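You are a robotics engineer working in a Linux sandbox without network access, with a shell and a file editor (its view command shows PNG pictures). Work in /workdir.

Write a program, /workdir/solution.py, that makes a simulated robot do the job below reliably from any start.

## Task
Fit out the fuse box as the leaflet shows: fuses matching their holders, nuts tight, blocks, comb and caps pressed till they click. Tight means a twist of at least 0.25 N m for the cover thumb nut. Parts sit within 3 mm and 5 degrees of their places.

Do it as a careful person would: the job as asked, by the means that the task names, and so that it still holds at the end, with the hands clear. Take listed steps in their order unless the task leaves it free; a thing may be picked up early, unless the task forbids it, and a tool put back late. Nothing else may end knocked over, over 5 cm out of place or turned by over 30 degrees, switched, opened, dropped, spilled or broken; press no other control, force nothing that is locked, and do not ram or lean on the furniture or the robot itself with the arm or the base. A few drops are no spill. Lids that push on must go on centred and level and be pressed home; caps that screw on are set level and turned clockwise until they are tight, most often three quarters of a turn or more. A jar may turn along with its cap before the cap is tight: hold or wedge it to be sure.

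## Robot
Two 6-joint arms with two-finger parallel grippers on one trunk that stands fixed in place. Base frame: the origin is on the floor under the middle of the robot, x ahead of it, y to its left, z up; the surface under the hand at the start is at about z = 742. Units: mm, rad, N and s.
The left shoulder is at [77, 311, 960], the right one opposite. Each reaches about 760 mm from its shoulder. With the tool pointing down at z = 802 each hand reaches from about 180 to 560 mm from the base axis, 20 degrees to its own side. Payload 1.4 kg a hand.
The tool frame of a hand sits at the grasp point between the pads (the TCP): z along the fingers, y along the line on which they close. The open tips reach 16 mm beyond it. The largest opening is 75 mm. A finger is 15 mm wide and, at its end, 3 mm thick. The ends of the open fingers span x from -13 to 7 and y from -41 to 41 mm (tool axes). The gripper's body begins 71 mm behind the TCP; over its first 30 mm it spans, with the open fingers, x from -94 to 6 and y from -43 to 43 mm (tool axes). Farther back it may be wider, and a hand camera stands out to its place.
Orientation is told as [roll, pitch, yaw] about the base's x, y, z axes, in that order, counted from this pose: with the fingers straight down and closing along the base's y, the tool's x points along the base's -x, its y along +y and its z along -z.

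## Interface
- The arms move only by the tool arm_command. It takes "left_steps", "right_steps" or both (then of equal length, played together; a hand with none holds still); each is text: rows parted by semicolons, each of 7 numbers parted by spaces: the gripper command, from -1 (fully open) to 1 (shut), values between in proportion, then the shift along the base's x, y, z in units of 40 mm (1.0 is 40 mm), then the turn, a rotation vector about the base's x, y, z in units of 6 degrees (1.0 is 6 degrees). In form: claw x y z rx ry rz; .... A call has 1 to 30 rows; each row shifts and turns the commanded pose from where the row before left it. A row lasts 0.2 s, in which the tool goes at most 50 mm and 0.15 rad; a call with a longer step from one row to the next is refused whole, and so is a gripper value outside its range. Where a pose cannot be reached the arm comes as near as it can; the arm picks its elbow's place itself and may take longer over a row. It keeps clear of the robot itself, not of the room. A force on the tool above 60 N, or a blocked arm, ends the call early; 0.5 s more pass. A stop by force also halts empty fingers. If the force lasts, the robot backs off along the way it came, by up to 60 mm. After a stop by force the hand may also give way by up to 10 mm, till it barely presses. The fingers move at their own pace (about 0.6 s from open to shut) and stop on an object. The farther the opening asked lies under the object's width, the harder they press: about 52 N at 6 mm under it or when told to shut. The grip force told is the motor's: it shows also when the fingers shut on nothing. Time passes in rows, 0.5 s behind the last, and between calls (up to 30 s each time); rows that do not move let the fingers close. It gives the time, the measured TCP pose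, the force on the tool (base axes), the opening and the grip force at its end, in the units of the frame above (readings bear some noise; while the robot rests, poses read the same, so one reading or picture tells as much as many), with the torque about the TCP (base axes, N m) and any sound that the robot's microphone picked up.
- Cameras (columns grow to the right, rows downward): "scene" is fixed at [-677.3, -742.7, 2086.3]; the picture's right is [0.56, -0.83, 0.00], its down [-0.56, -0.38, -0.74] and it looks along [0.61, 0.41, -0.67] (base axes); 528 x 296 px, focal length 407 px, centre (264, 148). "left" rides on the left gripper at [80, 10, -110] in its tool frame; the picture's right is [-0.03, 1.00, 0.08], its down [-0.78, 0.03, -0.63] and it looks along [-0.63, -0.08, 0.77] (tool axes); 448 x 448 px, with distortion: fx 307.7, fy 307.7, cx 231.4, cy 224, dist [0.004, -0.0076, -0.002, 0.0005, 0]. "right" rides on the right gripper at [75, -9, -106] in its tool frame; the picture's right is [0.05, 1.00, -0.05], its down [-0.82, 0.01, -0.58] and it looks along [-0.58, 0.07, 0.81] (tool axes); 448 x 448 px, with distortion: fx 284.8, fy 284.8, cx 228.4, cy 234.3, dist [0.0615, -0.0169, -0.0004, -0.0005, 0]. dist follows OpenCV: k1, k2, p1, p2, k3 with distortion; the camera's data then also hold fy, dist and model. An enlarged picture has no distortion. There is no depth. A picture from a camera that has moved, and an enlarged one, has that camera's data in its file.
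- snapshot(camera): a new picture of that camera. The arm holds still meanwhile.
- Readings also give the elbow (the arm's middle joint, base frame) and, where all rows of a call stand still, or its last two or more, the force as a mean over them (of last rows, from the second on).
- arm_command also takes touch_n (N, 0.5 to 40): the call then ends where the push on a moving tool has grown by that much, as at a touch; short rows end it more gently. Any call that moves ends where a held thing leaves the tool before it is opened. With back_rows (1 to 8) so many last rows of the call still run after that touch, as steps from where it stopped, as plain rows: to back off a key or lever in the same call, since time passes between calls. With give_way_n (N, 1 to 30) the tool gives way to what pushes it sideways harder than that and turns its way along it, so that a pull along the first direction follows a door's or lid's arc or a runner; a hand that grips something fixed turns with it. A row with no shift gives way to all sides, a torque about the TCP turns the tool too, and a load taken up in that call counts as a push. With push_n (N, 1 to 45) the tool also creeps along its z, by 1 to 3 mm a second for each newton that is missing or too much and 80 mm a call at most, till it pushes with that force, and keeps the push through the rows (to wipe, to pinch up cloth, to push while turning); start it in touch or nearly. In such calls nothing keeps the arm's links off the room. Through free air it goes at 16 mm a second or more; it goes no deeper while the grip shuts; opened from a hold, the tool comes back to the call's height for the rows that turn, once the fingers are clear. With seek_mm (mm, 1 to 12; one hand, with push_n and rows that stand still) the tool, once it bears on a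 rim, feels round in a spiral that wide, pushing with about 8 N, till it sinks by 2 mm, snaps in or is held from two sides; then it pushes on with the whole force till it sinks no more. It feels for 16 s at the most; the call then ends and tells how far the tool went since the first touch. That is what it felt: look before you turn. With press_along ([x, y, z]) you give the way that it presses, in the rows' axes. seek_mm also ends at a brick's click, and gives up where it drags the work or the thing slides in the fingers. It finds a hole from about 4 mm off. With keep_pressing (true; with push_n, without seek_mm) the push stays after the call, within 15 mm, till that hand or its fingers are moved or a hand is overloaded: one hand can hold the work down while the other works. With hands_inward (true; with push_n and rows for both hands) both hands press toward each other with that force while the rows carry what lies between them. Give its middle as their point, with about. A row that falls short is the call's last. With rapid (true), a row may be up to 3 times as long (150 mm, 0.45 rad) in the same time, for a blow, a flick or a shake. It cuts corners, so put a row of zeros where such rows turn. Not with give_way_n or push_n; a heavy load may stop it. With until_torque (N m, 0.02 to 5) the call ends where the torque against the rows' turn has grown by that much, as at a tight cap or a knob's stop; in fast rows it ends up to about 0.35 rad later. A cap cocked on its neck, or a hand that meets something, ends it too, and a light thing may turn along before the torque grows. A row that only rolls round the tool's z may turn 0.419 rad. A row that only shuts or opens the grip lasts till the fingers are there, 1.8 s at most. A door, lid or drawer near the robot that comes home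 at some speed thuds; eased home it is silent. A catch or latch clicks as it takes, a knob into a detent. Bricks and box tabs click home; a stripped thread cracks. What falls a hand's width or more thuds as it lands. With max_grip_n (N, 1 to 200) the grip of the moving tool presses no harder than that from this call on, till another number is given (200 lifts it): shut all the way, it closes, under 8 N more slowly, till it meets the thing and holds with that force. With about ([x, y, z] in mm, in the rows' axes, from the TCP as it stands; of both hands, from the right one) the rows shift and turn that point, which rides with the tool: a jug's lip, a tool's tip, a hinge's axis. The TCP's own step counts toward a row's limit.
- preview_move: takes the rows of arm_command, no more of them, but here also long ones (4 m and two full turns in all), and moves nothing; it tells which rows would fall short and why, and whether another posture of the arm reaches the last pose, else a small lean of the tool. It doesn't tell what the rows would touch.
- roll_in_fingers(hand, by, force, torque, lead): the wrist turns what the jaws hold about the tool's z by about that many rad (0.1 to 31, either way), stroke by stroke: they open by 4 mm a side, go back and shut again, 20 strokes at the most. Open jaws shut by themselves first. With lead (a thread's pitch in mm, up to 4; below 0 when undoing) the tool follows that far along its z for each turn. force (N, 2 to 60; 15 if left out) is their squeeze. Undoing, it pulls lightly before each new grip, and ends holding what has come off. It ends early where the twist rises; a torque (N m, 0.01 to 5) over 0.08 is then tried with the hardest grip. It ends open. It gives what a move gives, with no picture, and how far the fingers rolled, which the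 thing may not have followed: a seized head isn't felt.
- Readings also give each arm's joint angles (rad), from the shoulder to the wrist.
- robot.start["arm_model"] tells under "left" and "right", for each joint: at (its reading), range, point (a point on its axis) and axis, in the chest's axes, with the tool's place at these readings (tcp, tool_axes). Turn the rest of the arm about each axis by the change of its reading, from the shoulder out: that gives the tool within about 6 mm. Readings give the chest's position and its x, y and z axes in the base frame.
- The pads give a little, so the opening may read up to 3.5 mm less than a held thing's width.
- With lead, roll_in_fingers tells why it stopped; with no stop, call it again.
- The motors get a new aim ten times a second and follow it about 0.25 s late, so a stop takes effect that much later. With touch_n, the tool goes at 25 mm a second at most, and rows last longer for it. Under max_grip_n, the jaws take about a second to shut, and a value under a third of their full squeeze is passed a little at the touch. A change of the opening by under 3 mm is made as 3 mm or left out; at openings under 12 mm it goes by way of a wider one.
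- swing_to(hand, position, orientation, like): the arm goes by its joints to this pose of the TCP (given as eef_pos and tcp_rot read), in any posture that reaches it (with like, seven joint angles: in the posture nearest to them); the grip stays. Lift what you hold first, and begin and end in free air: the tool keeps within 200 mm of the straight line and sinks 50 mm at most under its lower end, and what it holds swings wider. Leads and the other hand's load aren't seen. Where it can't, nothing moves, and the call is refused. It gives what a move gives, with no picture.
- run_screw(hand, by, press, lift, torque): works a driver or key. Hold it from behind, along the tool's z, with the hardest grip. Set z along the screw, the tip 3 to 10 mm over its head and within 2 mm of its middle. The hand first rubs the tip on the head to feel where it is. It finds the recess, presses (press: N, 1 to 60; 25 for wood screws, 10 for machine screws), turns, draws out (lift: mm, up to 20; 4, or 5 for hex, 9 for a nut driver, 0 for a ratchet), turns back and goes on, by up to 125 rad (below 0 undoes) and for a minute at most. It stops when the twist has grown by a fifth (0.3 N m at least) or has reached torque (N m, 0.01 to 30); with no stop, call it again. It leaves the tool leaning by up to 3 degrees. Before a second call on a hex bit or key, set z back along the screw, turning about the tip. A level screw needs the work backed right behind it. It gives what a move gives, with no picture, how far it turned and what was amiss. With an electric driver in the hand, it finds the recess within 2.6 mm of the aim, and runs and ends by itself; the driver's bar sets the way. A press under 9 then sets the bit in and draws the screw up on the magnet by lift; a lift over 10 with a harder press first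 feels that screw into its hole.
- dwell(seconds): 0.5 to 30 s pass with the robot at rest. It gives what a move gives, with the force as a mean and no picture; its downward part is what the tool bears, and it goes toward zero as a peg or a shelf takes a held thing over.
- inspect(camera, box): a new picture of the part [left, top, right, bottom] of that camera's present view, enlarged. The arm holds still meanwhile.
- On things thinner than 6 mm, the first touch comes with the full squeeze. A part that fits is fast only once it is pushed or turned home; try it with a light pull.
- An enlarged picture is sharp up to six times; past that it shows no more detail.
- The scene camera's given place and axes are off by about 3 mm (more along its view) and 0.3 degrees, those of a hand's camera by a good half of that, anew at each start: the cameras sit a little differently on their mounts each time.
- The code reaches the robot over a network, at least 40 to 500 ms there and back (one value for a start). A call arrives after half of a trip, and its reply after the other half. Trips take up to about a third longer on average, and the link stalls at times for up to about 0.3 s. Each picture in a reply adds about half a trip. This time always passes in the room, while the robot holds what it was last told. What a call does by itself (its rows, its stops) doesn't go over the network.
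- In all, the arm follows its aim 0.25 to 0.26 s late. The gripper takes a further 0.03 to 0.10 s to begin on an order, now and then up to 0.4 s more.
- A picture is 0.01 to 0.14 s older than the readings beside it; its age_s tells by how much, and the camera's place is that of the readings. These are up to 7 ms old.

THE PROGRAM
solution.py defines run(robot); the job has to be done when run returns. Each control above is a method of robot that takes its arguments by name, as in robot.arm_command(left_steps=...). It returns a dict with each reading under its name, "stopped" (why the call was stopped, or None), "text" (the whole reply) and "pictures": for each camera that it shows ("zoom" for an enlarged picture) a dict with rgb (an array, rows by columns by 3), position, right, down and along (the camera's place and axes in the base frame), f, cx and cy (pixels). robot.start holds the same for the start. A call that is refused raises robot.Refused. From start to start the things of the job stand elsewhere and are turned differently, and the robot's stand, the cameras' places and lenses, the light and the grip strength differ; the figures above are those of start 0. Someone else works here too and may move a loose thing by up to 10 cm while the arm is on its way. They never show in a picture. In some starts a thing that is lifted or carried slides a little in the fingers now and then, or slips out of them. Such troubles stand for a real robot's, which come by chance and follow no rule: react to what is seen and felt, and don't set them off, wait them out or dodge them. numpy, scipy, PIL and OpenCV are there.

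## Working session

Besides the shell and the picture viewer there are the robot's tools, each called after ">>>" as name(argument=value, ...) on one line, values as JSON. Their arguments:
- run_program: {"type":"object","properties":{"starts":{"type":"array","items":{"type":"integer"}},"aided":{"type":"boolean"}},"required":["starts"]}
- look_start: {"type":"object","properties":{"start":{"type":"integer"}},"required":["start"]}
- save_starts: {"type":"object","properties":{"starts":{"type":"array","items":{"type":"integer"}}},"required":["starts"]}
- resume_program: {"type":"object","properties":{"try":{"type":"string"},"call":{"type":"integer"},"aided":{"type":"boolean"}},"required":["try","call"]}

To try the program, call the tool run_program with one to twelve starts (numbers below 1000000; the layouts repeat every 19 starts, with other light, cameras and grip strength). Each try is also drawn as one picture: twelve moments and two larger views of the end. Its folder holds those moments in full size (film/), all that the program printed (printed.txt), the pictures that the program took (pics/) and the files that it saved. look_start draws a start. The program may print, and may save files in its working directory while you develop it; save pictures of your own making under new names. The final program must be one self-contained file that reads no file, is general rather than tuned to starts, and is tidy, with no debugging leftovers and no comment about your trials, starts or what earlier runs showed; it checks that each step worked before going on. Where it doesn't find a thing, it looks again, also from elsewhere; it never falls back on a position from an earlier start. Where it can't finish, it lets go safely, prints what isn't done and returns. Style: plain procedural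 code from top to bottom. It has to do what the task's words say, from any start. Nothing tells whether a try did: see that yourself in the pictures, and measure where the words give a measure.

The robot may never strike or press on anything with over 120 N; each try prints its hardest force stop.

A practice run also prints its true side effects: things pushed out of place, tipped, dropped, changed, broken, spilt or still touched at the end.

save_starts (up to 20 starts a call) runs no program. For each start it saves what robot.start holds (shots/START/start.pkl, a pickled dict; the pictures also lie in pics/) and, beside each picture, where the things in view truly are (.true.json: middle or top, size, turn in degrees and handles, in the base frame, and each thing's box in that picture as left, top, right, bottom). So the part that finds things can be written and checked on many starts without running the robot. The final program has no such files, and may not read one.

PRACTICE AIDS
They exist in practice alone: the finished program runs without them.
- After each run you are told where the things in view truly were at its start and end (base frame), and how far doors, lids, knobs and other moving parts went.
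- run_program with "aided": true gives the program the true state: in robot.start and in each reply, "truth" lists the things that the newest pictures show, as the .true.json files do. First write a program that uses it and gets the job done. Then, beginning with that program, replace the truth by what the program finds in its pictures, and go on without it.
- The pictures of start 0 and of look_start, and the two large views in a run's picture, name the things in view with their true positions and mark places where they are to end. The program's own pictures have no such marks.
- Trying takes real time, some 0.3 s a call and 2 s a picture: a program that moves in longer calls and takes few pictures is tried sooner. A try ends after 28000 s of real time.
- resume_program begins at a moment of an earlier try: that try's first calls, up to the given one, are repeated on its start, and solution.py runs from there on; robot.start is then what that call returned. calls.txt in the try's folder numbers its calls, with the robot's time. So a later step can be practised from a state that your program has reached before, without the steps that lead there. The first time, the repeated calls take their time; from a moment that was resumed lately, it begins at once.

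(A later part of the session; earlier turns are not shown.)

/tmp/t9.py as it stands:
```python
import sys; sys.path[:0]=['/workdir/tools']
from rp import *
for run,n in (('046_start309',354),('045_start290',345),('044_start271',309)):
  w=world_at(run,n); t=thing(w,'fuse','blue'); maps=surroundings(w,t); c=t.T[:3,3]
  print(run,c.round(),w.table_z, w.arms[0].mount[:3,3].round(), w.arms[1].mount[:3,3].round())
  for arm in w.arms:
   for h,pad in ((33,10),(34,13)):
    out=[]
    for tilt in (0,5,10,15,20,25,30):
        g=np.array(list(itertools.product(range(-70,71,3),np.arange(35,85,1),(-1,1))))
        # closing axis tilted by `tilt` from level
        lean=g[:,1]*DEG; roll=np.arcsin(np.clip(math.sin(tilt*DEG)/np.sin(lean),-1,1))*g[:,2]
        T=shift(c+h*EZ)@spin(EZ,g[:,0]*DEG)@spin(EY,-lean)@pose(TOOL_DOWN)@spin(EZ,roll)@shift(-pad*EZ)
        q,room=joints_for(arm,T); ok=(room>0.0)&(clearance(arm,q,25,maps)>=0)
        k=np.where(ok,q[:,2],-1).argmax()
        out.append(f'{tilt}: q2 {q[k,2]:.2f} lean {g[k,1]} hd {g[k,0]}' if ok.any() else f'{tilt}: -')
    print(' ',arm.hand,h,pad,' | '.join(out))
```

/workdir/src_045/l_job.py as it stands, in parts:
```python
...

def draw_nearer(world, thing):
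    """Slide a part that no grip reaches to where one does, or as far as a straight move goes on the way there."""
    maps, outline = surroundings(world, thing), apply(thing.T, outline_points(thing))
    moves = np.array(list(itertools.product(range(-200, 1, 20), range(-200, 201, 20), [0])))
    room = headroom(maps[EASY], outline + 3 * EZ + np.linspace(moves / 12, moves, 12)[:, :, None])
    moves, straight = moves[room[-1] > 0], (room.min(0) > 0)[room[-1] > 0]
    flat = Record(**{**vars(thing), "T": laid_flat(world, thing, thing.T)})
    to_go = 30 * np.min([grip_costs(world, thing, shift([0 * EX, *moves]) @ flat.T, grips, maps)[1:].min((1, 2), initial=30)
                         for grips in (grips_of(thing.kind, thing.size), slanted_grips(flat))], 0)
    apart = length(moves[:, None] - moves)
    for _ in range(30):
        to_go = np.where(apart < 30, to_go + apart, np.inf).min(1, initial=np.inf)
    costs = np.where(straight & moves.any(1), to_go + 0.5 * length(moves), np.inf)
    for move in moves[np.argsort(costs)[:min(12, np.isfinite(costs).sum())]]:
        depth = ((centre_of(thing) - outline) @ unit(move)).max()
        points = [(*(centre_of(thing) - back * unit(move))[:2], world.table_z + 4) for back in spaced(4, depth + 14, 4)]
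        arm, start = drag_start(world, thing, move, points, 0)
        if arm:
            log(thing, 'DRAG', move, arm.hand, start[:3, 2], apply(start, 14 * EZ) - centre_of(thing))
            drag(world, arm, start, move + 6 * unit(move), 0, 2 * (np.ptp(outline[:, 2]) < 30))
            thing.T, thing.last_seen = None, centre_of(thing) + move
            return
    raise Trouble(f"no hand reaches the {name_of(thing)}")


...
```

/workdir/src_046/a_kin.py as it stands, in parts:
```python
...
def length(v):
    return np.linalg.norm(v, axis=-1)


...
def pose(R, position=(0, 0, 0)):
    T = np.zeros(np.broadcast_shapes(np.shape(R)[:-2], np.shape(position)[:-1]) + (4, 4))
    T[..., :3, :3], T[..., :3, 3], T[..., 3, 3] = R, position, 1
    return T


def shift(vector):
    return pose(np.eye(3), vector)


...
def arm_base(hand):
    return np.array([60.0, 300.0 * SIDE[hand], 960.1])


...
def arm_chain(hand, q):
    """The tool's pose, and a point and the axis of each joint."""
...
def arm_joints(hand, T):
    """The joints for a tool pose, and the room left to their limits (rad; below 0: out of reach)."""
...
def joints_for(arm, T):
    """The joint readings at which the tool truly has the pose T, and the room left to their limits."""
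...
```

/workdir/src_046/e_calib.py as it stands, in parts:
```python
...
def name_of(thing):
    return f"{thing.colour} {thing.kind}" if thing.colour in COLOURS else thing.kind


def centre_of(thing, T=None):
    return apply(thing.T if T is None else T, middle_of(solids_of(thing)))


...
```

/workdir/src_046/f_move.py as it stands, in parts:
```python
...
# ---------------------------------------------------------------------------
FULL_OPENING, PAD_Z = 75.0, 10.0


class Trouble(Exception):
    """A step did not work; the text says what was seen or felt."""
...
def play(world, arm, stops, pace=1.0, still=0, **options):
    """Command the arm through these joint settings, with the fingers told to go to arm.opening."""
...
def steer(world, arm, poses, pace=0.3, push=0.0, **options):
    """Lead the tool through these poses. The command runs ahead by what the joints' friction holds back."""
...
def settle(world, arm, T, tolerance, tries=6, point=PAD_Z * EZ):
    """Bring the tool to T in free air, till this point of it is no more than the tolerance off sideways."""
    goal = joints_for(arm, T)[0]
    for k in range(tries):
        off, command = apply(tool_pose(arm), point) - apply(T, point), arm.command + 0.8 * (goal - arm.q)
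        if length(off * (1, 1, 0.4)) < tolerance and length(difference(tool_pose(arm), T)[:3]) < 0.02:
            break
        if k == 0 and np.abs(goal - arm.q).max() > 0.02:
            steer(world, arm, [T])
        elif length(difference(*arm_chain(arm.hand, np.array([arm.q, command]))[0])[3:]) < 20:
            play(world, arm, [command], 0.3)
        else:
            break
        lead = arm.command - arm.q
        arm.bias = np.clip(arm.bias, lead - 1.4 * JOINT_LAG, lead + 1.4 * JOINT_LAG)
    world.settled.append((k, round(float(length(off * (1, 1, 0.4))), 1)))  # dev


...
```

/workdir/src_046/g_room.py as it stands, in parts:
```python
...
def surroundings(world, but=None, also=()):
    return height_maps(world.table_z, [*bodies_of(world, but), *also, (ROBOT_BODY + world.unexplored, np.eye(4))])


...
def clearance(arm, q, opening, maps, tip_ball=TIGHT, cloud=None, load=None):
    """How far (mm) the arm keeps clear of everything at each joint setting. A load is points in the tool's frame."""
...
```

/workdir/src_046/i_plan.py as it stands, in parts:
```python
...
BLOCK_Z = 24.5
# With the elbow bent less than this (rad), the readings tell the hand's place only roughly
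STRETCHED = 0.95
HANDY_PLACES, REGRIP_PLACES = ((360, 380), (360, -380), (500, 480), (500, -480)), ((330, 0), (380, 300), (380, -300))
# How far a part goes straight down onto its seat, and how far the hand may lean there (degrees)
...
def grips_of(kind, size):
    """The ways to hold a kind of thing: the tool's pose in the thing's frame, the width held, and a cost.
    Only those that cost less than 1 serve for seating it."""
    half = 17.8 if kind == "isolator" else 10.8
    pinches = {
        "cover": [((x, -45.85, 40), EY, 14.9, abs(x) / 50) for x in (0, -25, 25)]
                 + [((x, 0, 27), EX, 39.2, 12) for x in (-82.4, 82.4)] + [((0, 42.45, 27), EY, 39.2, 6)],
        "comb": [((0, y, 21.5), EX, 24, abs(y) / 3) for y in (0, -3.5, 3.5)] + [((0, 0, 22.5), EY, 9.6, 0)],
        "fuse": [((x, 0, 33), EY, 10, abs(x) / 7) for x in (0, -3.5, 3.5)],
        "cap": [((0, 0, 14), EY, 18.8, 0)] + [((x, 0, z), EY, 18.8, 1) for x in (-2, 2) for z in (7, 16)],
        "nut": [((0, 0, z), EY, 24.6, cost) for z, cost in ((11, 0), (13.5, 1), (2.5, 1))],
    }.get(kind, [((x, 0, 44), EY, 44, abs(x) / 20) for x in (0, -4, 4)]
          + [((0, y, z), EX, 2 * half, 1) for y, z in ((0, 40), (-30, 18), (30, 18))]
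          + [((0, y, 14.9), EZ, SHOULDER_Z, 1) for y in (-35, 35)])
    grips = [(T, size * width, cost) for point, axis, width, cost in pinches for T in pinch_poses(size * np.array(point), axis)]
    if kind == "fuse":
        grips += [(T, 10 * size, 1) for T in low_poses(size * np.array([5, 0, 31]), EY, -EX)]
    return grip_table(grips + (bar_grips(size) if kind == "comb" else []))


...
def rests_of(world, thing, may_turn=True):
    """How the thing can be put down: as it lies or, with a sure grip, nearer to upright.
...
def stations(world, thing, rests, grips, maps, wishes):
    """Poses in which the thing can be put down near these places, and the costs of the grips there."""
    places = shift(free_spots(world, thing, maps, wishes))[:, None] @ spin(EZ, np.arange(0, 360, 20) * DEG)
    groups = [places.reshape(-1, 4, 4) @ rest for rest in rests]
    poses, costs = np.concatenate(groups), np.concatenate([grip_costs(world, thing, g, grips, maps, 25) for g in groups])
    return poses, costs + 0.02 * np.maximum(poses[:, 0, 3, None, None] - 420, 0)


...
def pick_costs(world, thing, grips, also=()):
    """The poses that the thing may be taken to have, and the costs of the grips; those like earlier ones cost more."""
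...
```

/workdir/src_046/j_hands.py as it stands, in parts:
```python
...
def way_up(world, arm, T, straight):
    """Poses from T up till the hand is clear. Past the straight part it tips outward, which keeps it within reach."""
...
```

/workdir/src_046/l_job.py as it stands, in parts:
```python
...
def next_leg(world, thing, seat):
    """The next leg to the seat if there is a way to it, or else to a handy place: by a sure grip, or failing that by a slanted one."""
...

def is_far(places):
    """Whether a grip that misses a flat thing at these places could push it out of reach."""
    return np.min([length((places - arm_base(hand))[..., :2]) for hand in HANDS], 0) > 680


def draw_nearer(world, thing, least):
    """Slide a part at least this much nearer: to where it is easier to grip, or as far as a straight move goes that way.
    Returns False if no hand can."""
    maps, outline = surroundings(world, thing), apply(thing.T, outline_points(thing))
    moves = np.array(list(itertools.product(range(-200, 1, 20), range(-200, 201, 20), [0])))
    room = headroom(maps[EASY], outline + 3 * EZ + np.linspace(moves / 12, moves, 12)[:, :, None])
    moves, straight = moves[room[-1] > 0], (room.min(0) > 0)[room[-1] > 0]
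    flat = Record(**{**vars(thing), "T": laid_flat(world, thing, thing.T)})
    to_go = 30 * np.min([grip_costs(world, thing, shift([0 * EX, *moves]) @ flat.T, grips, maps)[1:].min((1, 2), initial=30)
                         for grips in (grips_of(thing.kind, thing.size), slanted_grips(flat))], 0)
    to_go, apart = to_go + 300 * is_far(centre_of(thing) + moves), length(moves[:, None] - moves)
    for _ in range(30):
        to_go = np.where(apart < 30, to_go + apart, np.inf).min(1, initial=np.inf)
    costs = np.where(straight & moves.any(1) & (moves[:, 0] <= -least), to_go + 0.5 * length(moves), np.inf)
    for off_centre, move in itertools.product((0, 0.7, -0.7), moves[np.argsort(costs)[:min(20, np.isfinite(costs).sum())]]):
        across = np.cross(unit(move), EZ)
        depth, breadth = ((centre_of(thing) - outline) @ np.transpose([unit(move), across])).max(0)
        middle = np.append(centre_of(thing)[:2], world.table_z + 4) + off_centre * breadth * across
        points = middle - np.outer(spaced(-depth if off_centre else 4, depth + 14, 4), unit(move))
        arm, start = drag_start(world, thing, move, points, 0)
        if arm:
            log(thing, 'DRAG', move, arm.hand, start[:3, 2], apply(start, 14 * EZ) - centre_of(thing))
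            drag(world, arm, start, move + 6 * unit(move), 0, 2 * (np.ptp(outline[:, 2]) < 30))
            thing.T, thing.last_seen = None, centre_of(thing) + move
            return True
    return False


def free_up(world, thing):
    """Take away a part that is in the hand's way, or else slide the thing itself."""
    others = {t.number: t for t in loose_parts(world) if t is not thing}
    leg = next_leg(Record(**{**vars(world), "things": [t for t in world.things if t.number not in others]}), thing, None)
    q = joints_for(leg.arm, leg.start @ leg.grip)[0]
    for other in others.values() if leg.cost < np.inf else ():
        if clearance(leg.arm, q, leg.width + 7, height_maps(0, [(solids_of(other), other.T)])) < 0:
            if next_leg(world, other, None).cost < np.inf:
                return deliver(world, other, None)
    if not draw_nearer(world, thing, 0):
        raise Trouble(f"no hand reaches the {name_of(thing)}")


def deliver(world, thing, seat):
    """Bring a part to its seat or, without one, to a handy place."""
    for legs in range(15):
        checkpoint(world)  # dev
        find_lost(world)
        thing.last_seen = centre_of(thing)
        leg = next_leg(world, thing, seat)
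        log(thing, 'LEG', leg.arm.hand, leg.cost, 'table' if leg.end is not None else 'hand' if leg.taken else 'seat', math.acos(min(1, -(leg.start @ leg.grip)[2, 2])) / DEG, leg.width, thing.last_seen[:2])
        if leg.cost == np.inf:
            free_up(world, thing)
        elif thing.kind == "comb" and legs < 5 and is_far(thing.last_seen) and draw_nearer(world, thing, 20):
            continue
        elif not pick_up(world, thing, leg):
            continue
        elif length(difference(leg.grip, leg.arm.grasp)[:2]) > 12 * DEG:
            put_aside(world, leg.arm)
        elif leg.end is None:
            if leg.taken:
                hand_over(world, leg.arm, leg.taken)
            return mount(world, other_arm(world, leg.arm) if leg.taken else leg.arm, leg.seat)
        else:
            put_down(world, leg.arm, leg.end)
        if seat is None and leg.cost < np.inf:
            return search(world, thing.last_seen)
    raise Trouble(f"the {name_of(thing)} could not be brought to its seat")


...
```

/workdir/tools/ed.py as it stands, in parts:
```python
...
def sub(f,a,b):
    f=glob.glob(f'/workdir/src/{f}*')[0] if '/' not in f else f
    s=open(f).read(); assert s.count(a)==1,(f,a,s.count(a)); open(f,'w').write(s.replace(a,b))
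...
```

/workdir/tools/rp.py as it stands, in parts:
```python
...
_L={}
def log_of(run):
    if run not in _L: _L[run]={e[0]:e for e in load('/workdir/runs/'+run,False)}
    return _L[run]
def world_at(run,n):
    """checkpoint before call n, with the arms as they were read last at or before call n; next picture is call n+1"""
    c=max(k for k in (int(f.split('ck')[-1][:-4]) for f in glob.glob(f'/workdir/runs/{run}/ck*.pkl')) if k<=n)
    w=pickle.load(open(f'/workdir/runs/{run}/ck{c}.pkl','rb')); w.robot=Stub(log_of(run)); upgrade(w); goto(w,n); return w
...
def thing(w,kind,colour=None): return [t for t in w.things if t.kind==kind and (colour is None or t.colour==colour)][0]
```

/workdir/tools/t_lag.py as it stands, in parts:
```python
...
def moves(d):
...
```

```bash
cd /workdir && cat src/k_mount.py
```

```text
# ---------------------------------------------------------------------------
# Seating a part, with the other hand's camera watching from the side
# ---------------------------------------------------------------------------
# A part that sinks to within this height of its seat under a light push has found its way in
ENTERED = {"isolator": 6.5, "holder": 6.5, "comb": 7, "cover": 3, "nut": 7.5, "fuse": 14, "cap": 10}
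# After each look: how far aside, and towards where (degrees), a part that bears on the rim of its seat is tried next
PECKS = ((1.2, (0, 120, 240)), (1.2, (60, 180, 300)), (2.1, (30, 150, 270)), (2.1, (90, 210, 330)))
STROKE_STEP = 7.5 * DEG


def assembly(world):
    """The box and all that is seated in it, as the solids of one body. The cover has play, so it counts for less."""
    return solids_of(world.box) + [solid(apply(t.seat, s.corners), s.paint, s.trust * (0.3 if t.kind == "cover" else 1))
                                   for t in world.things if t.seat is not None for s in solids_of(t)]


def note_box(world, T):
    world.box.T = laid_flat(world, world.box, T)
    for thing in world.things:
        if thing.seat is not None:
            thing.T = world.box.T @ thing.seat


def find_box(world):
    """See where the box stands, though it may have been moved by a hand's width."""
    box, arm, solids = world.box, nearest_arm(world, centre_of(world.box)), assembly(world)
    moves = np.array(list(itertools.product(range(-120, 121, 12), range(-120, 121, 12), [0], range(-35, 36, 7))))
    poses, probes = box.T @ pose(rot(EZ, moves[:, 3] * DEG), moves[:, :3]), colour_probes("box", box.colour, box.size, 0)
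    for direction in ((-0.6, 0, 1), (-0.6, SIDE[arm.hand], 1), (-1.5, 0, 1)):
        look_from(world, arm, [centre_of(box)], direction, 360, box)
        look = with_tints([picture(world, arm)])
        guesses = [box.T, *poses[np.argsort(-colour_scores(look[0], probes, poses)[0])[:8]]]
        fits = [fit_edges(look, solids, T, bodies_of(world, box), (0.1, 0.1, 5, 15, 15, 0.5), (12, 6, 3, 2)) for T in guesses]
        best = max(fits, key=lambda fit: fit.support)
        log(box, 'found', best.support, difference(box.T, best.T)[2:] / (DEG, 1, 1, 1), draw=(look, solids, best.T))
        if best.support > 0.5:
            return note_box(world, best.T)
    raise Trouble("not found: box")


def watch(world, arm, thing, seat):
    """Bring the other hand's camera to where it sees the part and its seat from another side than this hand's does."""
    observer = other_arm(world, arm)
    outline = outline_points(thing)
    outline = outline[outline[:, 2] < 15]
    points = np.concatenate([apply(T, outline[::len(outline) // count]) for T, count in ((thing.T, 18), (world.box.T @ seat, 6))])
    own = unit((true_camera(arm, arm.errors, arm.q)[:3, 3] - points.mean(0)) * (1, 1, thing.kind != "fuse"))

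    def dislike(directions):
        return 2 * (directions @ own) ** 2 + 3 * (directions[:, 2] - 0.55) ** 2

    observer.opening = FULL_OPENING
    travel(world, observer, viewpoint(world, observer, points, dislike, 300 if thing.kind == "cover" else 220, thing))


def measure(world, arms, thing, spread):
    """The box's pose and the part's as the first arm has them. Each camera takes its bearings from the box."""
    fixed, solids, points = assembly(world), solids_of(thing), corners_at(thing, thing.T)
    views, boxes = [], []
    for arm in arms:
        wide = close_up(world, arm, corners_at(world.box, world.box.T))
        views.append(close_up(world, arm, [*points, *(points - 15 * EZ)], 20 if thing.kind in ROUND else 15))
        boxes.append(fit_widely([wide, views[-1]], fixed, world.box.T, [(solids, thing.T)], (0.3, 0.3, 0.8, 3, 3, 1.5), (5, 2.5, 1.2)))
        views[-1].camera = boxes[0].T @ inverse(boxes[-1].T) @ wide.camera
        views[-1].hiding = [(fixed, boxes[0].T)]  # dev
    part = max((fit(views, solids, thing.T, [(fixed, boxes[0].T)], spread, reaches, tool_pose(arms[0]))
                for fit, reaches in ((fit_widely, (5, 2.5, 1.2, 0.8)), (fit_edges, (1.2, 1.2, 0.8)))), key=lambda fit: fit.support)
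    if thing.kind in ROUND:
        part.T = part.T @ spin(EZ, -difference(thing.T, part.T)[2])
    log(thing, 'measure', *[b.support for b in boxes], *[difference(world.box.T, b.T)[2:] / (DEG, 1, 1, 1) for b in boxes], part.support, difference(thing.T, part.T) / (DEG, DEG, DEG, 1, 1, 1), draw=(views, solids, part.T))
    if max(box.support for box in boxes) < 0.35:
        raise Trouble("the box is not where it was")
    note_box(world, max(boxes, key=lambda box: box.support * box.seen).T)
    return boxes[0].T, part


def line_up(world, arms, seat, height):
    """Bring the held part this high over its seat, as seen. Returns the tool's pose with the part on the seat."""
    arm, thing = arms[0], arms[0].held
    corners = corners_of(solids_of(thing))
    foot = corners[corners[:, 2] < 12] * (thing.kind not in ROUND)
    for rounds_left in (2, 1, 0):
        box, part = measure(world, arms, thing, IN_HAND_SPREAD)
        part.T = part.T if part.support > 0.48 else thing.T
        arm.grasp = inverse(part.T) @ tool_pose(arm)
        T = box @ seat @ arm.grasp
        off = apply(part.T, foot) - apply(box @ seat, foot + height * EZ)
        log(thing, 'off', difference(box @ seat, part.T) / (DEG, DEG, DEG, 1, 1, 1), world.settled[-1], true_off(world, thing, seat))
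        if length(off * (1, 1, 0.3)).max() < 1.6 and part.T[:3, 2] @ box[:3, 2] > math.cos(2 * DEG) or not rounds_left:
            return T
        settle(world, arm, shift(height * EZ) @ T, 0.8, 5, inverse(arm.grasp)[:3, 3])


def height_over(arm, T):
    return apply(tool_pose(arm), PAD_Z * EZ)[2] - apply(T, PAD_Z * EZ)[2]


def bear_down(world, arm, T, force):
    steer(world, arm, [T], 0.2, force, still=2)


def lower(world, arm, T):
    """Lower the hand towards T till it bears lightly on something. Returns the height that is left."""
    for height in spaced(height_over(arm, T), 0, 5)[1:]:
        steer(world, arm, [shift(height * EZ) @ T], 0.06)
        log(None, 'step', (apply(tool_pose(arm), PAD_Z * EZ) - apply(T, PAD_Z * EZ)) @ world.box.T[:3, :3], height)
        if height_over(arm, T) < height + 2.5:
            arm.bias = arm.bias + 0.4 * (joints_for(arm, shift(height_over(arm, T) * EZ) @ T)[0] - arm.q)
        else:
            bear_down(world, arm, shift(height * EZ) @ T, 3)
            if height_over(arm, T) > height + 2.5:
                break
    log(arm.held, 'lowered', (apply(tool_pose(arm), PAD_Z * EZ) - apply(T, PAD_Z * EZ)) @ world.box.T[:3, :3], arm.force)
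    return height_over(arm, T)


def feel_in(world, arm, T, height, radius, angles):
    """Lower the held part into its seat; as long as it bears on the rim, lift it and try a little aside."""
    thing = arm.held
    for aside in (0 * EX, *(rot(EZ, np.multiply(angles, DEG)) @ (radius * EX))):
        over = shift(aside + height * EZ) @ T
        settle(world, arm, over, 0.5 if thing.kind in ROUND else 0.8, 6, inverse(arm.grasp)[:3, 3])
        log(thing, 'peck', aside @ world.box.T[:3, :3], world.settled[-1], true_off(world, thing, inverse(world.box.T) @ T @ inverse(arm.grasp)))
        if lower(world, arm, shift(aside) @ T) < ENTERED[thing.kind] * world.size or thing.fast:
            return True
        log(thing, 'MISS', true_off(world, thing, inverse(world.box.T) @ T @ inverse(arm.grasp)))
        steer(world, arm, [over])
    return False


def press(world, arm):
    """Push the held part down harder and harder till it clicks."""
    T = tool_pose(arm)
    for force in (10, 18, 26, 34, 41, 47, 52):
        if not arm.held.fast:
            bear_down(world, arm, T, force)
            log(None, 'press', force, (tool_pose(arm)[:3, 3] - T[:3, 3]) @ world.box.T[:3, :3], arm.force, arm.gap)
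    bear_down(world, arm, T, 2)
    return arm.held.fast


def longest_stroke(world, arm, nut):
    """The longest run of poses, clockwise and in the nut's frame, in which this arm can hold the nut."""
    grips = grips_of("nut", nut.size)
    poses = spin(EZ, -STROKE_STEP * np.arange(100)) @ grips.T[(grips.cost == 0) & (grips.T[:, 2, 2] < -0.7), None]
    q, room = joints_for(arm, nut.T @ poses)
    free = (room > 0.1) & (clearance(arm, q, grips.width[0] + 10, surroundings(world, nut)) > 0)
    runs = ndimage.find_objects(ndimage.label(free, np.outer((0, 1, 0), (1, 1, 1)))[0])
    return max((poses[run][0] for run in runs), key=lambda stroke: -stroke[:, 2, 2].sum(), default=[])


def tighten(world, nut, seat):
    """Run a nut down its stud with a grip that slips once it is down, then pull it tight with the hardest grip.
    The hand bears down on the nut meanwhile, which keeps the box from turning along."""
    nut.T = world.box.T @ seat
    arm, stroke = max(((arm, longest_stroke(world, arm, nut)) for arm in world.arms), key=lambda option: len(option[1]))
    if len(stroke) < 6:
        raise Trouble("no hand has room to turn the nut")
    log(nut, 'stroke', arm.hand, len(stroke) * STROKE_STEP / DEG, math.acos(min(1, -stroke[0, 2, 2])) / DEG)
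    arm.opening, twists = 40, [0] * 10
    come_over(world, arm, nut.T @ stroke[0], 20)
    path = measure(world, [arm], nut, [1] * 6)[0] @ seat @ stroke
    settle(world, arm, shift(20 * EZ) @ path[0], 1.2)
    while nut.turns < 14:
        snug = nut.turns > 9 or max(twists[-6:]) > 0.17
        stride, push = (1, 18) if snug else (3, 18) if nut.turns > 4.5 else (11, 10)
        settle(world, arm, path[0], 1.5, 3)
        set_opening(world, arm, 0, max_grip_n=200 if snug else 25)
        if arm.gap < 20:
            break
        for steps in np.array_split(range(len(path)), math.ceil(len(path) / stride)):
            steer(world, arm, path[steps], 1, push, still=2)
            nut.turns += len(steps) * STROKE_STEP / (2 * math.pi)
            twists.append(arm.torque[2])
            nut.fast = snug and (twists[-1] > 0.46 or np.mean(twists[-10:]) > 0.24)
            if nut.fast or not snug and twists[-1] > 0.17:
                break
        log(nut, 'twists', nut.turns, 100 * np.array(twists[-(steps[-1] // stride + 1):]), true_off(world, nut, seat))
        steer(world, arm, path[steps[-1:]])
        let_go(world, arm, 10)
        if nut.fast:
            withdraw(world, arm)
            return arm
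        steer(world, arm, path[steps[-1]::-1], 1)
    nut.turns = 0
    raise Trouble("the nut does not get tight")


def mount(world, arm, seat):
    thing, observer = arm.held, other_arm(world, arm)
    height = STRAIGHT[thing.kind] * world.size
    beside = shift(4 * (thing.kind == "holder") * EX) @ seat
    come_over(world, arm, world.box.T @ beside @ arm.grasp, height)
    box, part = measure(world, [arm], thing, IN_HAND_SPREAD)
    if part.support > 0.55:
        arm.grasp = inverse(part.T) @ tool_pose(arm)
    steer(world, arm, way_up(world, arm, box @ beside @ arm.grasp, height + 6)[:0:-1])
    world.seating = thing
    for radius, angles in PECKS:
        watch(world, arm, thing, seat)
        T = line_up(world, [arm, observer], seat, height)
        if feel_in(world, arm, T, height, radius, angles):
            thing.fast |= thing.kind == "fuse"
            park(world, observer)
            if thing.kind not in CLICKING or press(world, arm):
                break
            steer(world, arm, [shift(height * EZ) @ T])
    else:
        raise Trouble(f"the {name_of(thing)} does not go home")
    let_go(world, arm, 4 if thing.kind == "comb" else 7)
    thing.T = world.box.T @ seat
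    withdraw(world, arm)
    world.seating = None
    if not secure(world, arm, thing, seat):
        raise Trouble(f"the {name_of(thing)} is not on its seat")


def on_seat(world, arm, thing, seat, most_height):
    """Whether a part stands square on its seat, and no higher over it than this. In doubt, look from elsewhere too."""
    best = Record(T=None, support=0.45)
    for direction in (None, (-1, 0, 0.8), (-0.5, SIDE[arm.hand], 0.8)):
        thing.T = world.box.T @ seat @ shift((most_height - 2.5) / 2 * EZ)
        if direction:
            look_from(world, arm, corners_at(thing, thing.T), direction, 220, thing)
        box, part = measure(world, [arm], thing, [2] * 6)
        tilt, off = np.split(difference(box @ seat, part.T), 2)
        if thing.kind in ROUND:
            sight = unit(apply(inverse(box @ seat), true_camera(arm, arm.errors, arm.q)[:3, 3]))
            off -= sight * np.clip(off[:2] @ sight[:2] / (sight[:2] @ sight[:2] + 0.2), -4, 4)
        log(thing, 'SEATED?', part.support, tilt / DEG, off)
        square = length(off[:2]) < 2.7 and off[2] < most_height and length(tilt[:2]) < 5 * DEG
        if square and part.support > (0.68 if thing.kind == "fuse" and not thing.fast else 0.4):
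            return True
        best = max(best, part, key=lambda fit: fit.support)
    thing.T, thing.fast = best.T, False
    return False


def secure(world, arm, thing, seat):
    """Make sure that a part which was let go on its seat is there and fast. Returns False if it has to be fitted anew."""
    if thing.kind == "nut":
        if not thing.turns and not on_seat(world, arm, thing, seat, ENTERED["nut"]):
            return False
        if not thing.fast:
            arm = tighten(world, thing, seat)
        if not on_seat(world, arm, thing, seat, 2.5):
            raise Trouble("the nut is not down on the cover")
    elif not (thing.kind in CLICKING and thing.fast):
        if not on_seat(world, arm, thing, seat, 2.5) or thing.kind in CLICKING:
            return False
    thing.seat = seat
    log(thing, 'DONE', true_off(world, thing, seat))
    note_box(world, world.box.T)
    return True
```

```bash
cd /workdir && sed -i 's/for h,pad in .*/for h,pad in ((36,10),(37,10),(38,10),(36,11),(36,12)):/; s/for arm in w.arms:/for arm in w.arms[:1]:/; s/(0,5,10,15,20,25,30)/(0,5,10,15)/' /tmp/t9.py && python3 /tmp/t9.py; grep -n -B1 -A6 '"fuse"' src/b_shapes.py | head -30
```

```text
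046_start309 [731.  16. 739.] 738.5538285545771 [  86.   13. -113.] [  86.  -14. -109.]
  left 36 10 0: q2 0.51 lean 60 hd -22 | 5: q2 0.51 lean 60 hd -25 | 10: q2 0.59 lean 61 hd -28 | 15: q2 0.66 lean 62 hd -28
  left 37 10 0: q2 0.51 lean 60 hd -22 | 5: q2 0.58 lean 61 hd -25 | 10: q2 0.59 lean 61 hd -28 | 15: q2 0.66 lean 62 hd -28
  left 38 10 0: q2 0.58 lean 61 hd -22 | 5: q2 0.58 lean 61 hd -25 | 10: q2 0.65 lean 62 hd -28 | 15: q2 0.71 lean 63 hd -28
  left 36 11 0: q2 0.53 lean 60 hd -22 | 5: q2 0.60 lean 61 hd -25 | 10: q2 0.61 lean 61 hd -28 | 15: q2 0.68 lean 62 hd -28
  left 36 12 0: q2 0.56 lean 60 hd -22 | 5: q2 0.62 lean 61 hd -25 | 10: q2 0.63 lean 61 hd -28 | 15: q2 0.69 lean 62 hd -28
045_start290 [731.  16. 738.] 738.4830236380349 [  82.    9. -108.] [  86.   -6. -108.]
  left 36 10 0: q2 0.58 lean 61 hd -22 | 5: q2 0.58 lean 61 hd -25 | 10: q2 0.59 lean 61 hd -19 | 15: q2 0.66 lean 62 hd -28
  left 37 10 0: q2 0.58 lean 61 hd -22 | 5: q2 0.58 lean 61 hd -25 | 10: q2 0.65 lean 62 hd -28 | 15: q2 0.70 lean 63 hd -28
  left 38 10 0: q2 0.58 lean 61 hd -22 | 5: q2 0.64 lean 62 hd -25 | 10: q2 0.65 lean 62 hd -28 | 15: q2 0.71 lean 63 hd -28
  left 36 11 0: q2 0.60 lean 61 hd -22 | 5: q2 0.60 lean 61 hd -25 | 10: q2 0.66 lean 62 hd -28 | 15: q2 0.68 lean 62 hd -28
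  left 36 12 0: q2 0.62 lean 61 hd -22 | 5: q2 0.62 lean 61 hd -25 | 10: q2 0.68 lean 62 hd -28 | 15: q2 0.69 lean 62 hd -28
044_start271 [722.  20. 741.] 740.5254819418735 [  84.   13. -110.] [  84.   -6. -107.]
  left 36 10 0: q2 0.53 lean 60 hd -22 | 5: q2 0.53 lean 60 hd -19 | 10: q2 0.61 lean 61 hd -25 | 15: q2 0.68 lean 62 hd -28
  left 37 10 0: q2 0.53 lean 60 hd -22 | 5: q2 0.60 lean 61 hd -25 | 10: q2 0.61 lean 61 hd -25 | 15: q2 0.68 lean 62 hd -28
  left 38 10 0: q2 0.60 lean 61 hd -22 | 5: q2 0.60 lean 61 hd -19 | 10: q2 0.67 lean 62 hd -25 | 15: q2 0.72 lean 63 hd -28
  left 36 11 0: q2 0.55 lean 60 hd -22 | 5: q2 0.62 lean 61 hd -25 | 10: q2 0.63 lean 61 hd -25 | 15: q2 0.69 lean 62 hd -28
  left 36 12 0: q2 0.58 lean 60 hd -22 | 5: q2 0.64 lean 61 hd -25 | 10: q2 0.65 lean 61 hd -25 | 15: q2 0.71 lean 62 hd -28
54-COLOURS = ("blue", "red", "green", "yellow")
55:BLOCKS, ROUND, LARGE = ("isolator", "holder"), ("fuse", "cap", "nut"), ("box", "cover", "rack")
56-CLICKING = ("isolator", "holder", "comb", "cap")
57-SHOULDER_Z, NOSE_Z, NOSE_Y, TERMINAL_Y = 29.8, 54.0, 22.0, 37.0
58-FLOOR_Z, RAIL_Z, RIM_Z, STUD_X, STUD_Z = 22.8, 30.0, 44.4, 85.0, 89.3
59-COVER_Z = 30.75
60-SLOT_EDGES = np.array([-62.5, -26.1, -4.0, 18.1, 40.2, 62.3])
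61-COMB_PINS = (-48.0, -19.2, 2.9, 24.9, 47.0)
--
113-                + [turned(x, 0, [(1.2, 0), (2, 3), (2, 8.6)], "copper", 0.5, 7) for x in COMB_PINS])
114:    if kind == "fuse":
115-        return [rod(0, 0, 5, (0, 9), "table", 0), rod(0, 0, 4.8, (9, 29), colour, 1, 15),
116-                rod(0, 0, 5, (29, 37.2), "table", 0, 15), turned(0, 0, [(5, 37.2), (4.2, 38)], "steel")]
117-    if kind == "cap":
118-        return [turned(0, 0, [(9.4, 0), (9.4, 17.6), (8, 20), (1, 21)], "black")]
119-    return [turned(0, 0, [(11.7, 3.6), (12.1, 4), (12.1, 13.6), (11.7, 14)], "black", 0.7),
120-            rod(0, 0, 11.6, (6, 14.05), "gloss", 0.7, 15), rod(0, 0, 6.9, (0, 3.6), "black", 0.3),
--
139-    """The ways a thing can lie on a level top; upright comes first."""
140:    turns = {"holder": [(EY, 90), (EY, 180), (EX, 90)], "isolator": [(EY, 90), (EX, 90)], "fuse": [(EY, 90)],
141-             "cap": [(EY, 90), (EY, 180)], "nut": [(EY, 90), (EY, 180)], "comb": [(EX, 90), (EX, -90)]}.get(kind, [])
142-    return [set_on_level(solids, spin(axis, angle * DEG)) for axis, angle in [(EZ, 0)] * (kind != "comb") + turns]
143-
144-
145-@functools.lru_cache(None)
146-def gripper_shape(gap):
```

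```bash
cd /workdir && cat tools/calls.py; cat > /tmp/t10.py <<'E'
import sys; sys.path[:0]=['/workdir/tools']
from rp import *
import rp
for run in ('046_start309','046_start304','046_start317','046_start313','045_start290','045_start298','044_start275'):
    L=log_of(run); prev=None; print(run); c=0
    for n in sorted(L):
        e=L[n]
        if n>450: break
        if e[1]!='arm_command' or 'left_steps' not in e[2] or 'left_eef_pos' not in e[3]: continue
        rows=np.array([[float(v) for v in r.split()] for r in e[2]['left_steps'].split(';')]); d=40*rows[:,1:4].sum(0)
        p=np.array(e[3]['left_eef_pos']); q=e[3]['left_joint angles']
        if prev is not None and q[3]<0.8 and len(rows)<8 and n>190 and c<14: c+=1; print(' ',n,len(rows),'q2',round(q[3],2),'cmd',d.round(1),'got',(p-prev).round(1),round(e[3]['time'],1))
        prev=p
    rp._L.clear()
E
python3 /tmp/t10.py 2>&1 | head -80
```

```text
"""calls.py RUN FROM TO : readings per call"""
import sys,glob
sys.path.insert(0,'/workdir/tools')
from rp import *
run=glob.glob('/workdir/runs/'+sys.argv[1]+'*')[0].split('/')[-1]; L=log_of(run)
np.set_printoptions(precision=1,suppress=True,linewidth=200)
for n in range(int(sys.argv[2]),int(sys.argv[3])+1):
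    if n not in L: continue
    e=L[n]; r=e[3]
    if e[1]=='inspect': print(n,'pic',e[2]['camera']); continue
    hs=[h for h in HANDS if h+'_steps' in e[2]] or HANDS
    for h in hs:
        rows=e[2].get(h+'_steps','')
        print(n,h[0],len(rows.split(';')),np.array(r[h+'_eef_pos']),np.array(r[h+'_tcp_rot'])/DEG,'F',np.array(r[h+'_contact_force']),'tz',r[h+'_ft_torque'][2],'gap',r[h+'_finger_gap'],'STOP' if r['stopped'] else '', np.round(r[h+'_joint angles'],2).tolist() if len(sys.argv)>4 else '')
046_start309
  356 1 q2 0.75 cmd [0.7 1.2 2. ] got [0.6 1.3 0.4] 564.5
  357 1 q2 0.75 cmd [-1.2  1.  -2.1] got [ 0.1  0.6 -0.3] 565.5
  359 2 q2 0.76 cmd [0. 0. 0.] got [-1.1  0.1 -3. ] 567.6
  360 6 q2 0.61 cmd [ -1.8   2.1 -37.4] got [ -0.2   5.1 -34.7] 569.6
  361 1 q2 0.62 cmd [ 0.3 -1.1  4. ] got [-0.5  0.4 -0.9] 570.5
  362 1 q2 0.62 cmd [ 0.7 -1.4  4.8] got [-1.1 -0.8  0.4] 571.5
  363 1 q2 0.63 cmd [ 1.5 -0.8  4.5] got [1.5 0.5 4.9] 572.5
  364 1 q2 0.61 cmd [ 0.4 -1.2  0.5] got [ 1.8 -2.4  6.4] 573.4
  365 1 q2 0.61 cmd [-1.1  0.7 -4.6] got [ 0.7 -0.8  0.8] 574.4
  366 1 q2 0.62 cmd [-1.7  1.4 -5.2] got [-1.4  1.1 -3.8] 575.4
  368 1 q2 0.61 cmd [  1.7   0.3 -10.2] got [ -2.    0.9 -14.1] 576.7
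  369 1 q2 0.6 cmd [ 1.1 -0.3 -0.5] got [ 3.5 -0.8  2.9] 577.7
  370 1 q2 0.6 cmd [-1.7  0.4 -2.9] got [-0.7  2.2 -4.2] 578.8
  371 1 q2 0.58 cmd [-1.1 -1.4  0.5] got [-1.1 -3.   0.4] 579.7
046_start304
  315 7 q2 0.53 cmd [  0.5   1.3 -45.9] got [  2.6   2.2 -41.8] 460.8
  316 1 q2 0.5 cmd [-0.2 -0.1  0.1] got [-0.7 -0.7 -5. ] 461.6
  317 1 q2 0.5 cmd [-0.6  0.8  1.9] got [-0.6  1.6  0.8] 462.4
  319 2 q2 0.46 cmd [ -0.6  -2.6 -15.1] got [  1.   -2.2 -12.2] 463.6
  320 1 q2 0.5 cmd [-0.6  0.5  2.8] got [-0.1  0.5  1.4] 464.5
  321 1 q2 0.53 cmd [-0.4  0.1  1.7] got [-1.9  1.  -1.1] 465.4
  322 1 q2 0.52 cmd [ 1.2 -0.7  2.6] got [ 0.7 -1.4  4.9] 466.2
  323 2 q2 0.52 cmd [0. 0. 0.] got [2.8 0.  3.9] 467.4
  326 1 q2 0.54 cmd [3.6 0.6 5. ] got [-2.1 -0.5 -4.7] 471.6
  327 1 q2 0.53 cmd [-2.1 -0.5 -4.7] got [0.5 0.7 2.3] 472.4
  328 2 q2 0.53 cmd [0. 0. 0.] got [-0.1 -0.1 -0.2] 473.7
  329 4 q2 0.58 cmd [-0.1  1.  50.5] got [ 0.7  0.6 48.9] 475.1
  343 7 q2 0.73 cmd [  0.2   0.4 -44.8] got [  1.9   3.8 -43.4] 511.1
  344 1 q2 0.73 cmd [-1.1 -1.6 -7.2] got [-0.5 -2.6 -4.8] 511.9
046_start317
  279 7 q2 0.68 cmd [ -3.7  -2.3 -46.9] got [ -2.6   1.4 -47.8] 390.8
  280 1 q2 0.68 cmd [-0.3 -1.6 -8.2] got [-0.8 -1.7 -6.3] 391.6
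  281 1 q2 0.65 cmd [ 1.7  0.1 -1.1] got [ 1.3 -0.6 -3.7] 392.4
  282 1 q2 0.63 cmd [1.  0.6 1.9] got [0.7 0.6 1.7] 393.2
  283 1 q2 0.62 cmd [0.8 0.2 0.5] got [0.9 0.5 1. ] 394.0
  284 7 q2 0.62 cmd [-11.7   0.6 -26.6] got [-0.1  0.4 -4.4] 396.1
  285 1 q2 0.69 cmd [-5.  -0.9  1. ] got [-2.3 -1.1  1.1] 396.9
  286 2 q2 0.72 cmd [ -9.6   1.7 -12.2] got [-2.9  2.4 -2.3] 397.9
  287 2 q2 0.75 cmd [ -9.7  -2.8 -11.1] got [-3.3 -0.7 -0.5] 399.0
  288 2 q2 0.78 cmd [-10.2  -1.5 -10.3] got [-3.4 -0.7 -0.4] 400.0
  297 5 q2 0.72 cmd [10.1  1.  48.4] got [ 8.2  1.7 36.8] 411.1
  309 7 q2 0.69 cmd [ -2.4   0.7 -44.3] got [ -0.8   0.3 -43.1] 433.4
  310 1 q2 0.69 cmd [-0.2 -0.5 -8.2] got [-1.2  0.5 -9.1] 434.4
  311 1 q2 0.67 cmd [ 0.7 -1.3 -1.8] got [ 0.8 -0.8 -2.2] 435.2
046_start313
  391 7 q2 0.65 cmd [  0.7  -0.6 -47.9] got [  2.1  -0.7 -46.1] 643.8
  392 1 q2 0.62 cmd [-0.3 -1.  -7.9] got [-0.2 -0.7 -7.7] 644.9
  393 1 q2 0.6 cmd [-0.6  0.4 -3.1] got [-0.1  0.5 -2.9] 646.0
  394 7 q2 0.6 cmd [-11.2   2.2 -26. ] got [-2.5  1.4 -8.1] 648.2
  395 2 q2 0.72 cmd [-4.5 10.1  2.7] got [-2.7  4.1  0. ] 649.6
  396 3 q2 0.76 cmd [-4.2 18.2 -1.9] got [-1.7  4.4  0.4] 651.0
  397 3 q2 0.78 cmd [-5.  17.5 -2.1] got [-2.5 10.1 -0.5] 652.4
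  412 7 q2 0.74 cmd [  0.1   1.5 -47.9] got [  0.1   1.3 -44.1] 681.3
  413 1 q2 0.73 cmd [-0.1 -1.2 -8.2] got [ -2.   -1.8 -13.5] 682.4
  414 1 q2 0.71 cmd [1.4 0.1 1.9] got [1.9 0.4 3.9] 683.5
  415 7 q2 0.71 cmd [-12.3   1.1 -28.1] got [-2.   1.5 -9.7] 685.7
045_start290
  347 1 q2 0.75 cmd [-0.1  2.5 -0.1] got [0.7 1.  0.5] 547.6
  348 1 q2 0.76 cmd [-0.7  1.7 -0.5] got [ 0.1  1.9 -2.7] 548.7
  350 2 q2 0.77 cmd [0. 0. 0.] got [-1.3  1.1 -3.9] 551.5
  351 5 q2 0.53 cmd [  1.2   0.3 -33.1] got [  3.   -0.6 -23.8] 553.4
  353 1 q2 0.43 cmd [  0.9  -1.8 -12.5] got [  0.5  -2.3 -16.8] 554.9
  354 1 q2 0.44 cmd [-0.4  1.   2.8] got [-0.7  2.2 -2.2] 555.9
  355 1 q2 0.51 cmd [ 0.1 -0.7  4.6] got [-1.2  0.7  3.2] 556.9
  356 1 q2 0.5 cmd [ 1.6 -1.5  2. ] got [ 2.7 -1.4  4.6] 558.2
  357 2 q2 0.49 cmd [0. 0. 0.] got [ 1.2 -1.5  4. ] 561.0
  358 5 q2 0.75 cmd [ 0.1  1.  51.1] got [-3.2  0.6 42.4] 562.9
045_start298
  289 1 q2 0.77 cmd [ 1.9 -0.2 -1.8] got [ 1.9 -1.  -3.5] 383.9
  299 1 q2 0.79 cmd [ 0.4  1.2 -1.2] got [1.2 0.7 0.5] 401.0
  300 7 q2 0.5 cmd [ -0.2  -1.9 -49.8] got [  1.8  -1.4 -49.8] 403.0
  301 1 q2 0.49 cmd [-0.1  1.  -8. ] got [-0.8  0.3 -8. ] 403.9
  302 7 q2 0.46 cmd [-11.2  -1.  -26.5] got [-0.5 -0.3 -5.6] 405.9
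  303 2 q2 0.68 cmd [-10.    7.    1.7] got [-7.   3.4  0. ] 406.9
  304 2 q2 0.77 cmd [-9.3  9.2 -4.1] got [-7.4  8.4  0.2] 408.1
  315 5 q2 0.74 cmd [ 53.7 -12.3 -69.8] got [ 56.   -8.8 -65.5] 424.3
044_start275
```

```bash
cd /workdir && cat tools/ed.py && cat > /tmp/e1.py <<'E'
import sys; sys.path[:0]=['/workdir/tools']
from ed import *
sub('l_job','''def is_far(places):
    """Whether a grip that misses a flat thing at these places could push it out of reach."""
    return np.min([length((places - arm_base(hand))[..., :2]) for hand in HANDS], 0) > 680


def draw_nearer(world, thing, least):
    """Slide a part at least this much nearer: to where it is easier to grip, or as far as a straight move goes that way.
    Returns False if no hand can."""''','''def draw_nearer(world, thing):
    """Slide a part to where it can be gripped, or as far as a straight move goes that way."""''')
sub('l_job','''    to_go, apart = to_go + 300 * is_far(centre_of(thing) + moves), length(moves[:, None] - moves)
''','''    apart = length(moves[:, None] - moves)
''')
sub('l_job','straight & moves.any(1) & (moves[:, 0] <= -least),','straight & moves.any(1),')
sub('l_job','''centre_of(thing) + move
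            return True
    return False
''','''centre_of(thing) + move
            return
    raise Trouble(f"no hand reaches the {name_of(thing)}")
''')
sub('l_job','''    if not draw_nearer(world, thing, 0):
        raise Trouble(f"no hand reaches the {name_of(thing)}")
''','''    draw_nearer(world, thing)
''')
sub('l_job','''        elif thing.kind == "comb" and legs < 5 and is_far(thing.last_seen) and draw_nearer(world, thing, 20):
            continue
''','')
sub('i_plan','''@functools.lru_cache(None)
def grips_of''','''def top_grips(size):
    """Grips on the very top of a fuse that stands at the edge of the reach, where the camera all but meets the table."""
    turns = itertools.product((0, 5, 10), range(57, 64), (-10, -5, 0, 5, 10))
    return [(pose(Rotation.from_euler("ZYZ", turn, degrees=True).as_matrix() @ TOOL_DOWN, 37 * size * EZ) @ shift(-PAD_Z * EZ),
             10 * size, 3 + turn[2] ** 2 / 20) for turn in turns]


@functools.lru_cache(None)
def grips_of''')
sub('i_plan','''np.array([5, 0, 31]), EY, -EX)]''','''np.array([5, 0, 31]), EY, -EX)] + top_grips(size)''')
sub('f_move','''    goal = joints_for(arm, T)[0]
    for k in range(tries):''','''    goal = joints_for(arm, T)[0]
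    slow = 3 * int(goal[2] < STRETCHED)
    for k in range(tries + slow):''')
sub('f_move','''tolerance off sideways."""''','''tolerance off sideways.
    A stretched arm takes longer to come to rest."""''')
sub('f_move','''            steer(world, arm, [T])
        elif''','''            steer(world, arm, [T], still=slow)
        elif''')
sub('f_move','play(world, arm, [command], 0.3)','play(world, arm, [command], 0.3, slow)')
sub('i_plan','''# With the elbow bent less than this (rad), the readings tell the hand's place only roughly
STRETCHED = 0.95
''','')
sub('f_move','''FULL_OPENING, PAD_Z = 75.0, 10.0
''','''FULL_OPENING, PAD_Z = 75.0, 10.0
# With the elbow bent less than this (rad), the readings tell the hand's place only roughly
STRETCHED = 0.95
''')
E
python3 /tmp/e1.py; cat > /tmp/t11.py <<'E'
import sys; sys.path[:0]=['/workdir/tools']
from rp import *
import time
for run,n in (('046_start309',354),('045_start290',345),('044_start271',309),('043_start233',329)):
  w=world_at(run,n); t=thing(w,'fuse','blue'); t0=time.time(); leg=next_leg(w,t,None); T=leg.start@leg.grip
  print(run,leg.cost,leg.width,'lean',np.arccos(-T[2,2])/DEG,'tilt',np.arcsin(T[2,1])/DEG,joints_for(leg.arm,T)[0].round(2),leg.end[:3,3].round(),leg.end[2,2],len(way_up(w,leg.arm,T,12)),round(time.time()-t0,1))
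E
python3 /tmp/t11.py
```

```text
import glob
def sub(f,a,b):
    f=glob.glob(f'/workdir/src/{f}*')[0] if '/' not in f else f
    s=open(f).read(); assert s.count(a)==1,(f,a,s.count(a)); open(f,'w').write(s.replace(a,b))
def redef(name,text):
    """replace top-level function name (with decorators) by text"""
    import ast
    for f in glob.glob('/workdir/src/*.py'):
        s=open(f).read(); L=s.split('\n')
        for n in ast.parse(s).body:
            if isinstance(n,ast.FunctionDef) and n.name==name:
                a=min([n.lineno]+[d.lineno for d in n.decorator_list])-1
                new=text.strip('\n').split('\n') if text.strip() else []
                open(f,'w').write('\n'.join(L[:a]+new+L[n.end_lineno+(0 if new else 2):])); return
    raise KeyError(name)
046_start309 11.646708930333947 21 lean 58.22797385725776 tilt 21.634714886063044 [-0.39  1.47  0.56  0.08 -0.2  -0.59] [270. 410. 739.] 0.9999999999999998 4 1.2
045_start290 11.648960047274869 21 lean 58.227973857126244 tilt 21.634714886444872 [-0.38  1.48  0.56  0.07 -0.21 -0.6 ] [290. 420. 738.] 1.0000000000000002 4 1.1
044_start271 10.492785023217023 21 lean 58.227973860756364 tilt 21.634714886859292 [-0.39  1.45  0.59  0.05 -0.16 -0.56] [280. 410. 741.] 1.0000000000000002 4 1.1
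043_start233 11.552135110404688 21 lean 58.227973857125725 tilt 21.634714888306064 [-0.38  1.47  0.57  0.07 -0.2  -0.59] [290. 410. 741.] 1.0000000000000002 4 1.1
```

```bash
cd /workdir && cat >> /tmp/t11.py <<'E'
  g=grips_of('fuse',t.size); s,p=pick_costs(w,t,g); print(' picks',p.min(),np.isfinite(p).sum(), t.size)
  places,puts=stations(w,t,rests_of(w,t),g,surroundings(w,t,w.reserved),HANDY_PLACES); print(' puts',puts[:,0,-105:].min(0).round(1)[:35])
  T=s[:,None]@g.T[-105:]; arm=w.arms[0]; q,room=joints_for(arm,T); cl=clearance(arm,q,17,surroundings(w,t)); ok=(room>0.02)&(cl>=0); print(ok.sum(), (room>0.02).sum(), cl[room>0.02].max(), T[0,0].round(2))
  up=arm_joints(arm.hand, shift(12 * EZ) @ arm_chain(arm.hand, q[ok])[0])[1]; print(up.round(2), arm_joints(arm.hand,T[ok])[1].round(2))
E
python3 /tmp/t11.py 2>&1 | head -24
```

```text
046_start309 11.646708930333947 21 lean 58.22797385725776 tilt 21.634714886063044 [-0.39  1.47  0.56  0.08 -0.2  -0.59] [270. 410. 739.] 0.9999999999999998 4 1.2
 picks inf 0 0.9826
 puts [inf inf inf inf inf inf inf inf inf inf inf inf inf inf inf inf inf inf inf inf inf inf inf inf inf inf inf inf inf inf inf inf inf inf inf]
Traceback (most recent call last):
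  File "/tmp/t11.py", line 9, in <module>
    T=s[:,None]@g.T[-105:]; arm=w.arms[0]; q,room=joints_for(arm,T); cl=clearance(arm,q,17,surroundings(w,t)); ok=(room>0.02)&(cl>=0); print(ok.sum(), (room>0.02).sum(), cl[room>0.02].max(), T[0,0].round(2))
                                                                                                                                                                          ~~~~~~~~~~~~~~~~~^^
ValueError: zero-size array to reduction operation maximum which has no identity
```

```bash
cd /workdir && sed -i 's/(0, 5, 10), range(57, 64), /(0, 5, 10), range(-63, -56), /' src/i_plan.py && python3 /tmp/t11.py 2>&1 | head -24
```

```text
046_start309 10.02774828285127 9.826 lean 60.99999999654884 tilt 4.371791014004688 [-0.41  1.45  0.58  0.02  0.02 -0.1 ] [270. 410. 739.] 0.9999999999999998 4 0.5
 picks 7.276366358766849 18 0.9826
 puts [inf inf inf inf inf inf inf inf inf inf 3.4 2.8 inf inf inf 3.4 2.3 1.9 3.8 4.9 3.4 2.2 1.9 3.8 4.9 3.3 2.2 1.8 3.  4.9 3.3 2.2 1.8 2.6 4.8]
18 95 4.465862942580316 [[ -0.44   0.12   0.89 721.99]
 [  0.19   0.98  -0.03  15.85]
 [ -0.88   0.15  -0.45 779.45]
 [  0.     0.     0.     1.  ]]
[0.07 0.11 0.1  0.13 0.12 0.08 0.08 0.12 0.12 0.08 0.08 0.08 0.08 0.08 0.09 0.1  0.07 0.08] [0.02 0.06 0.04 0.08 0.07 0.03 0.03 0.07 0.07 0.03 0.03 0.03 0.03 0.03 0.04 0.05 0.02 0.03]
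045_start290 9.015563627678679 9.829 lean 60.99999999651347 tilt 4.371791014448352 [-0.41  1.45  0.58  0.02  0.   -0.11] [290. 420. 738.] 1.0 4 0.4
 picks 6.7342834054059715 30 0.9829
 puts [inf inf inf inf inf inf inf inf inf inf 3.4 2.3 2.4 2.8 3.9 3.4 2.3 1.9 2.3 3.4 3.3 2.2 1.9 2.2 3.4 3.3 2.2 1.8 2.2 3.3 3.3 2.2 1.8 2.2 3.3]
30 94 5.124675819293202 [[ -0.44   0.13   0.89 722.21]
 [  0.2    0.98  -0.04  16.43]
 [ -0.88   0.15  -0.45 779.39]
 [  0.     0.     0.     1.  ]]
[0.11 0.09 0.08 0.13 0.12 0.11 0.1  0.1  0.08 0.07 0.12 0.12 0.12 0.12 0.12 0.08 0.08 0.08 0.08 0.08 0.1  0.1  0.11 0.11 0.12 0.07 0.08 0.07 0.09 0.1 ] [0.06 0.04 0.03 0.07 0.07 0.06 0.05 0.05 0.03 0.02 0.07 0.07 0.07 0.07 0.07 0.03 0.03 0.03 0.03 0.03 0.05 0.05 0.06 0.06 0.07 0.02 0.03 0.02 0.04 0.05]
044_start271 9.395290126562074 9.806000000000001 lean 59.99999999994025 tilt 1.0235847554138064e-10 [-0.39  1.47  0.53  0.07 -0.04 -0.04] [280. 410. 741.] 1.0 4 0.4
 picks 7.011608394631766 62 0.9806
 puts [inf inf inf inf inf inf inf inf inf inf 3.4 inf inf inf inf 3.4 2.2 1.9 2.2 3.4 3.3 2.2 1.8 2.2 3.3 3.3 2.2 1.8 2.2 3.3 3.3 2.1 1.8 2.2 3.3]
62 182 9.718267157287414 [[ -0.45   0.06   0.89 713.26]
 [  0.16   0.99   0.02  20.17]
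 [ -0.88   0.15  -0.45 781.35]
 [  0.     0.     0.     1.  ]]
[0.02 0.06 0.04 0.03 0.1  0.06 0.05 0.05 0.04 0.03 0.04 0.03 0.13 0.09 0.07 0.07 0.06 0.06 0.05 0.05 0.04 0.04 0.03 0.03 0.02 0.14 0.1  0.09 0.09 0.08 0.08 0.05 0.05
```

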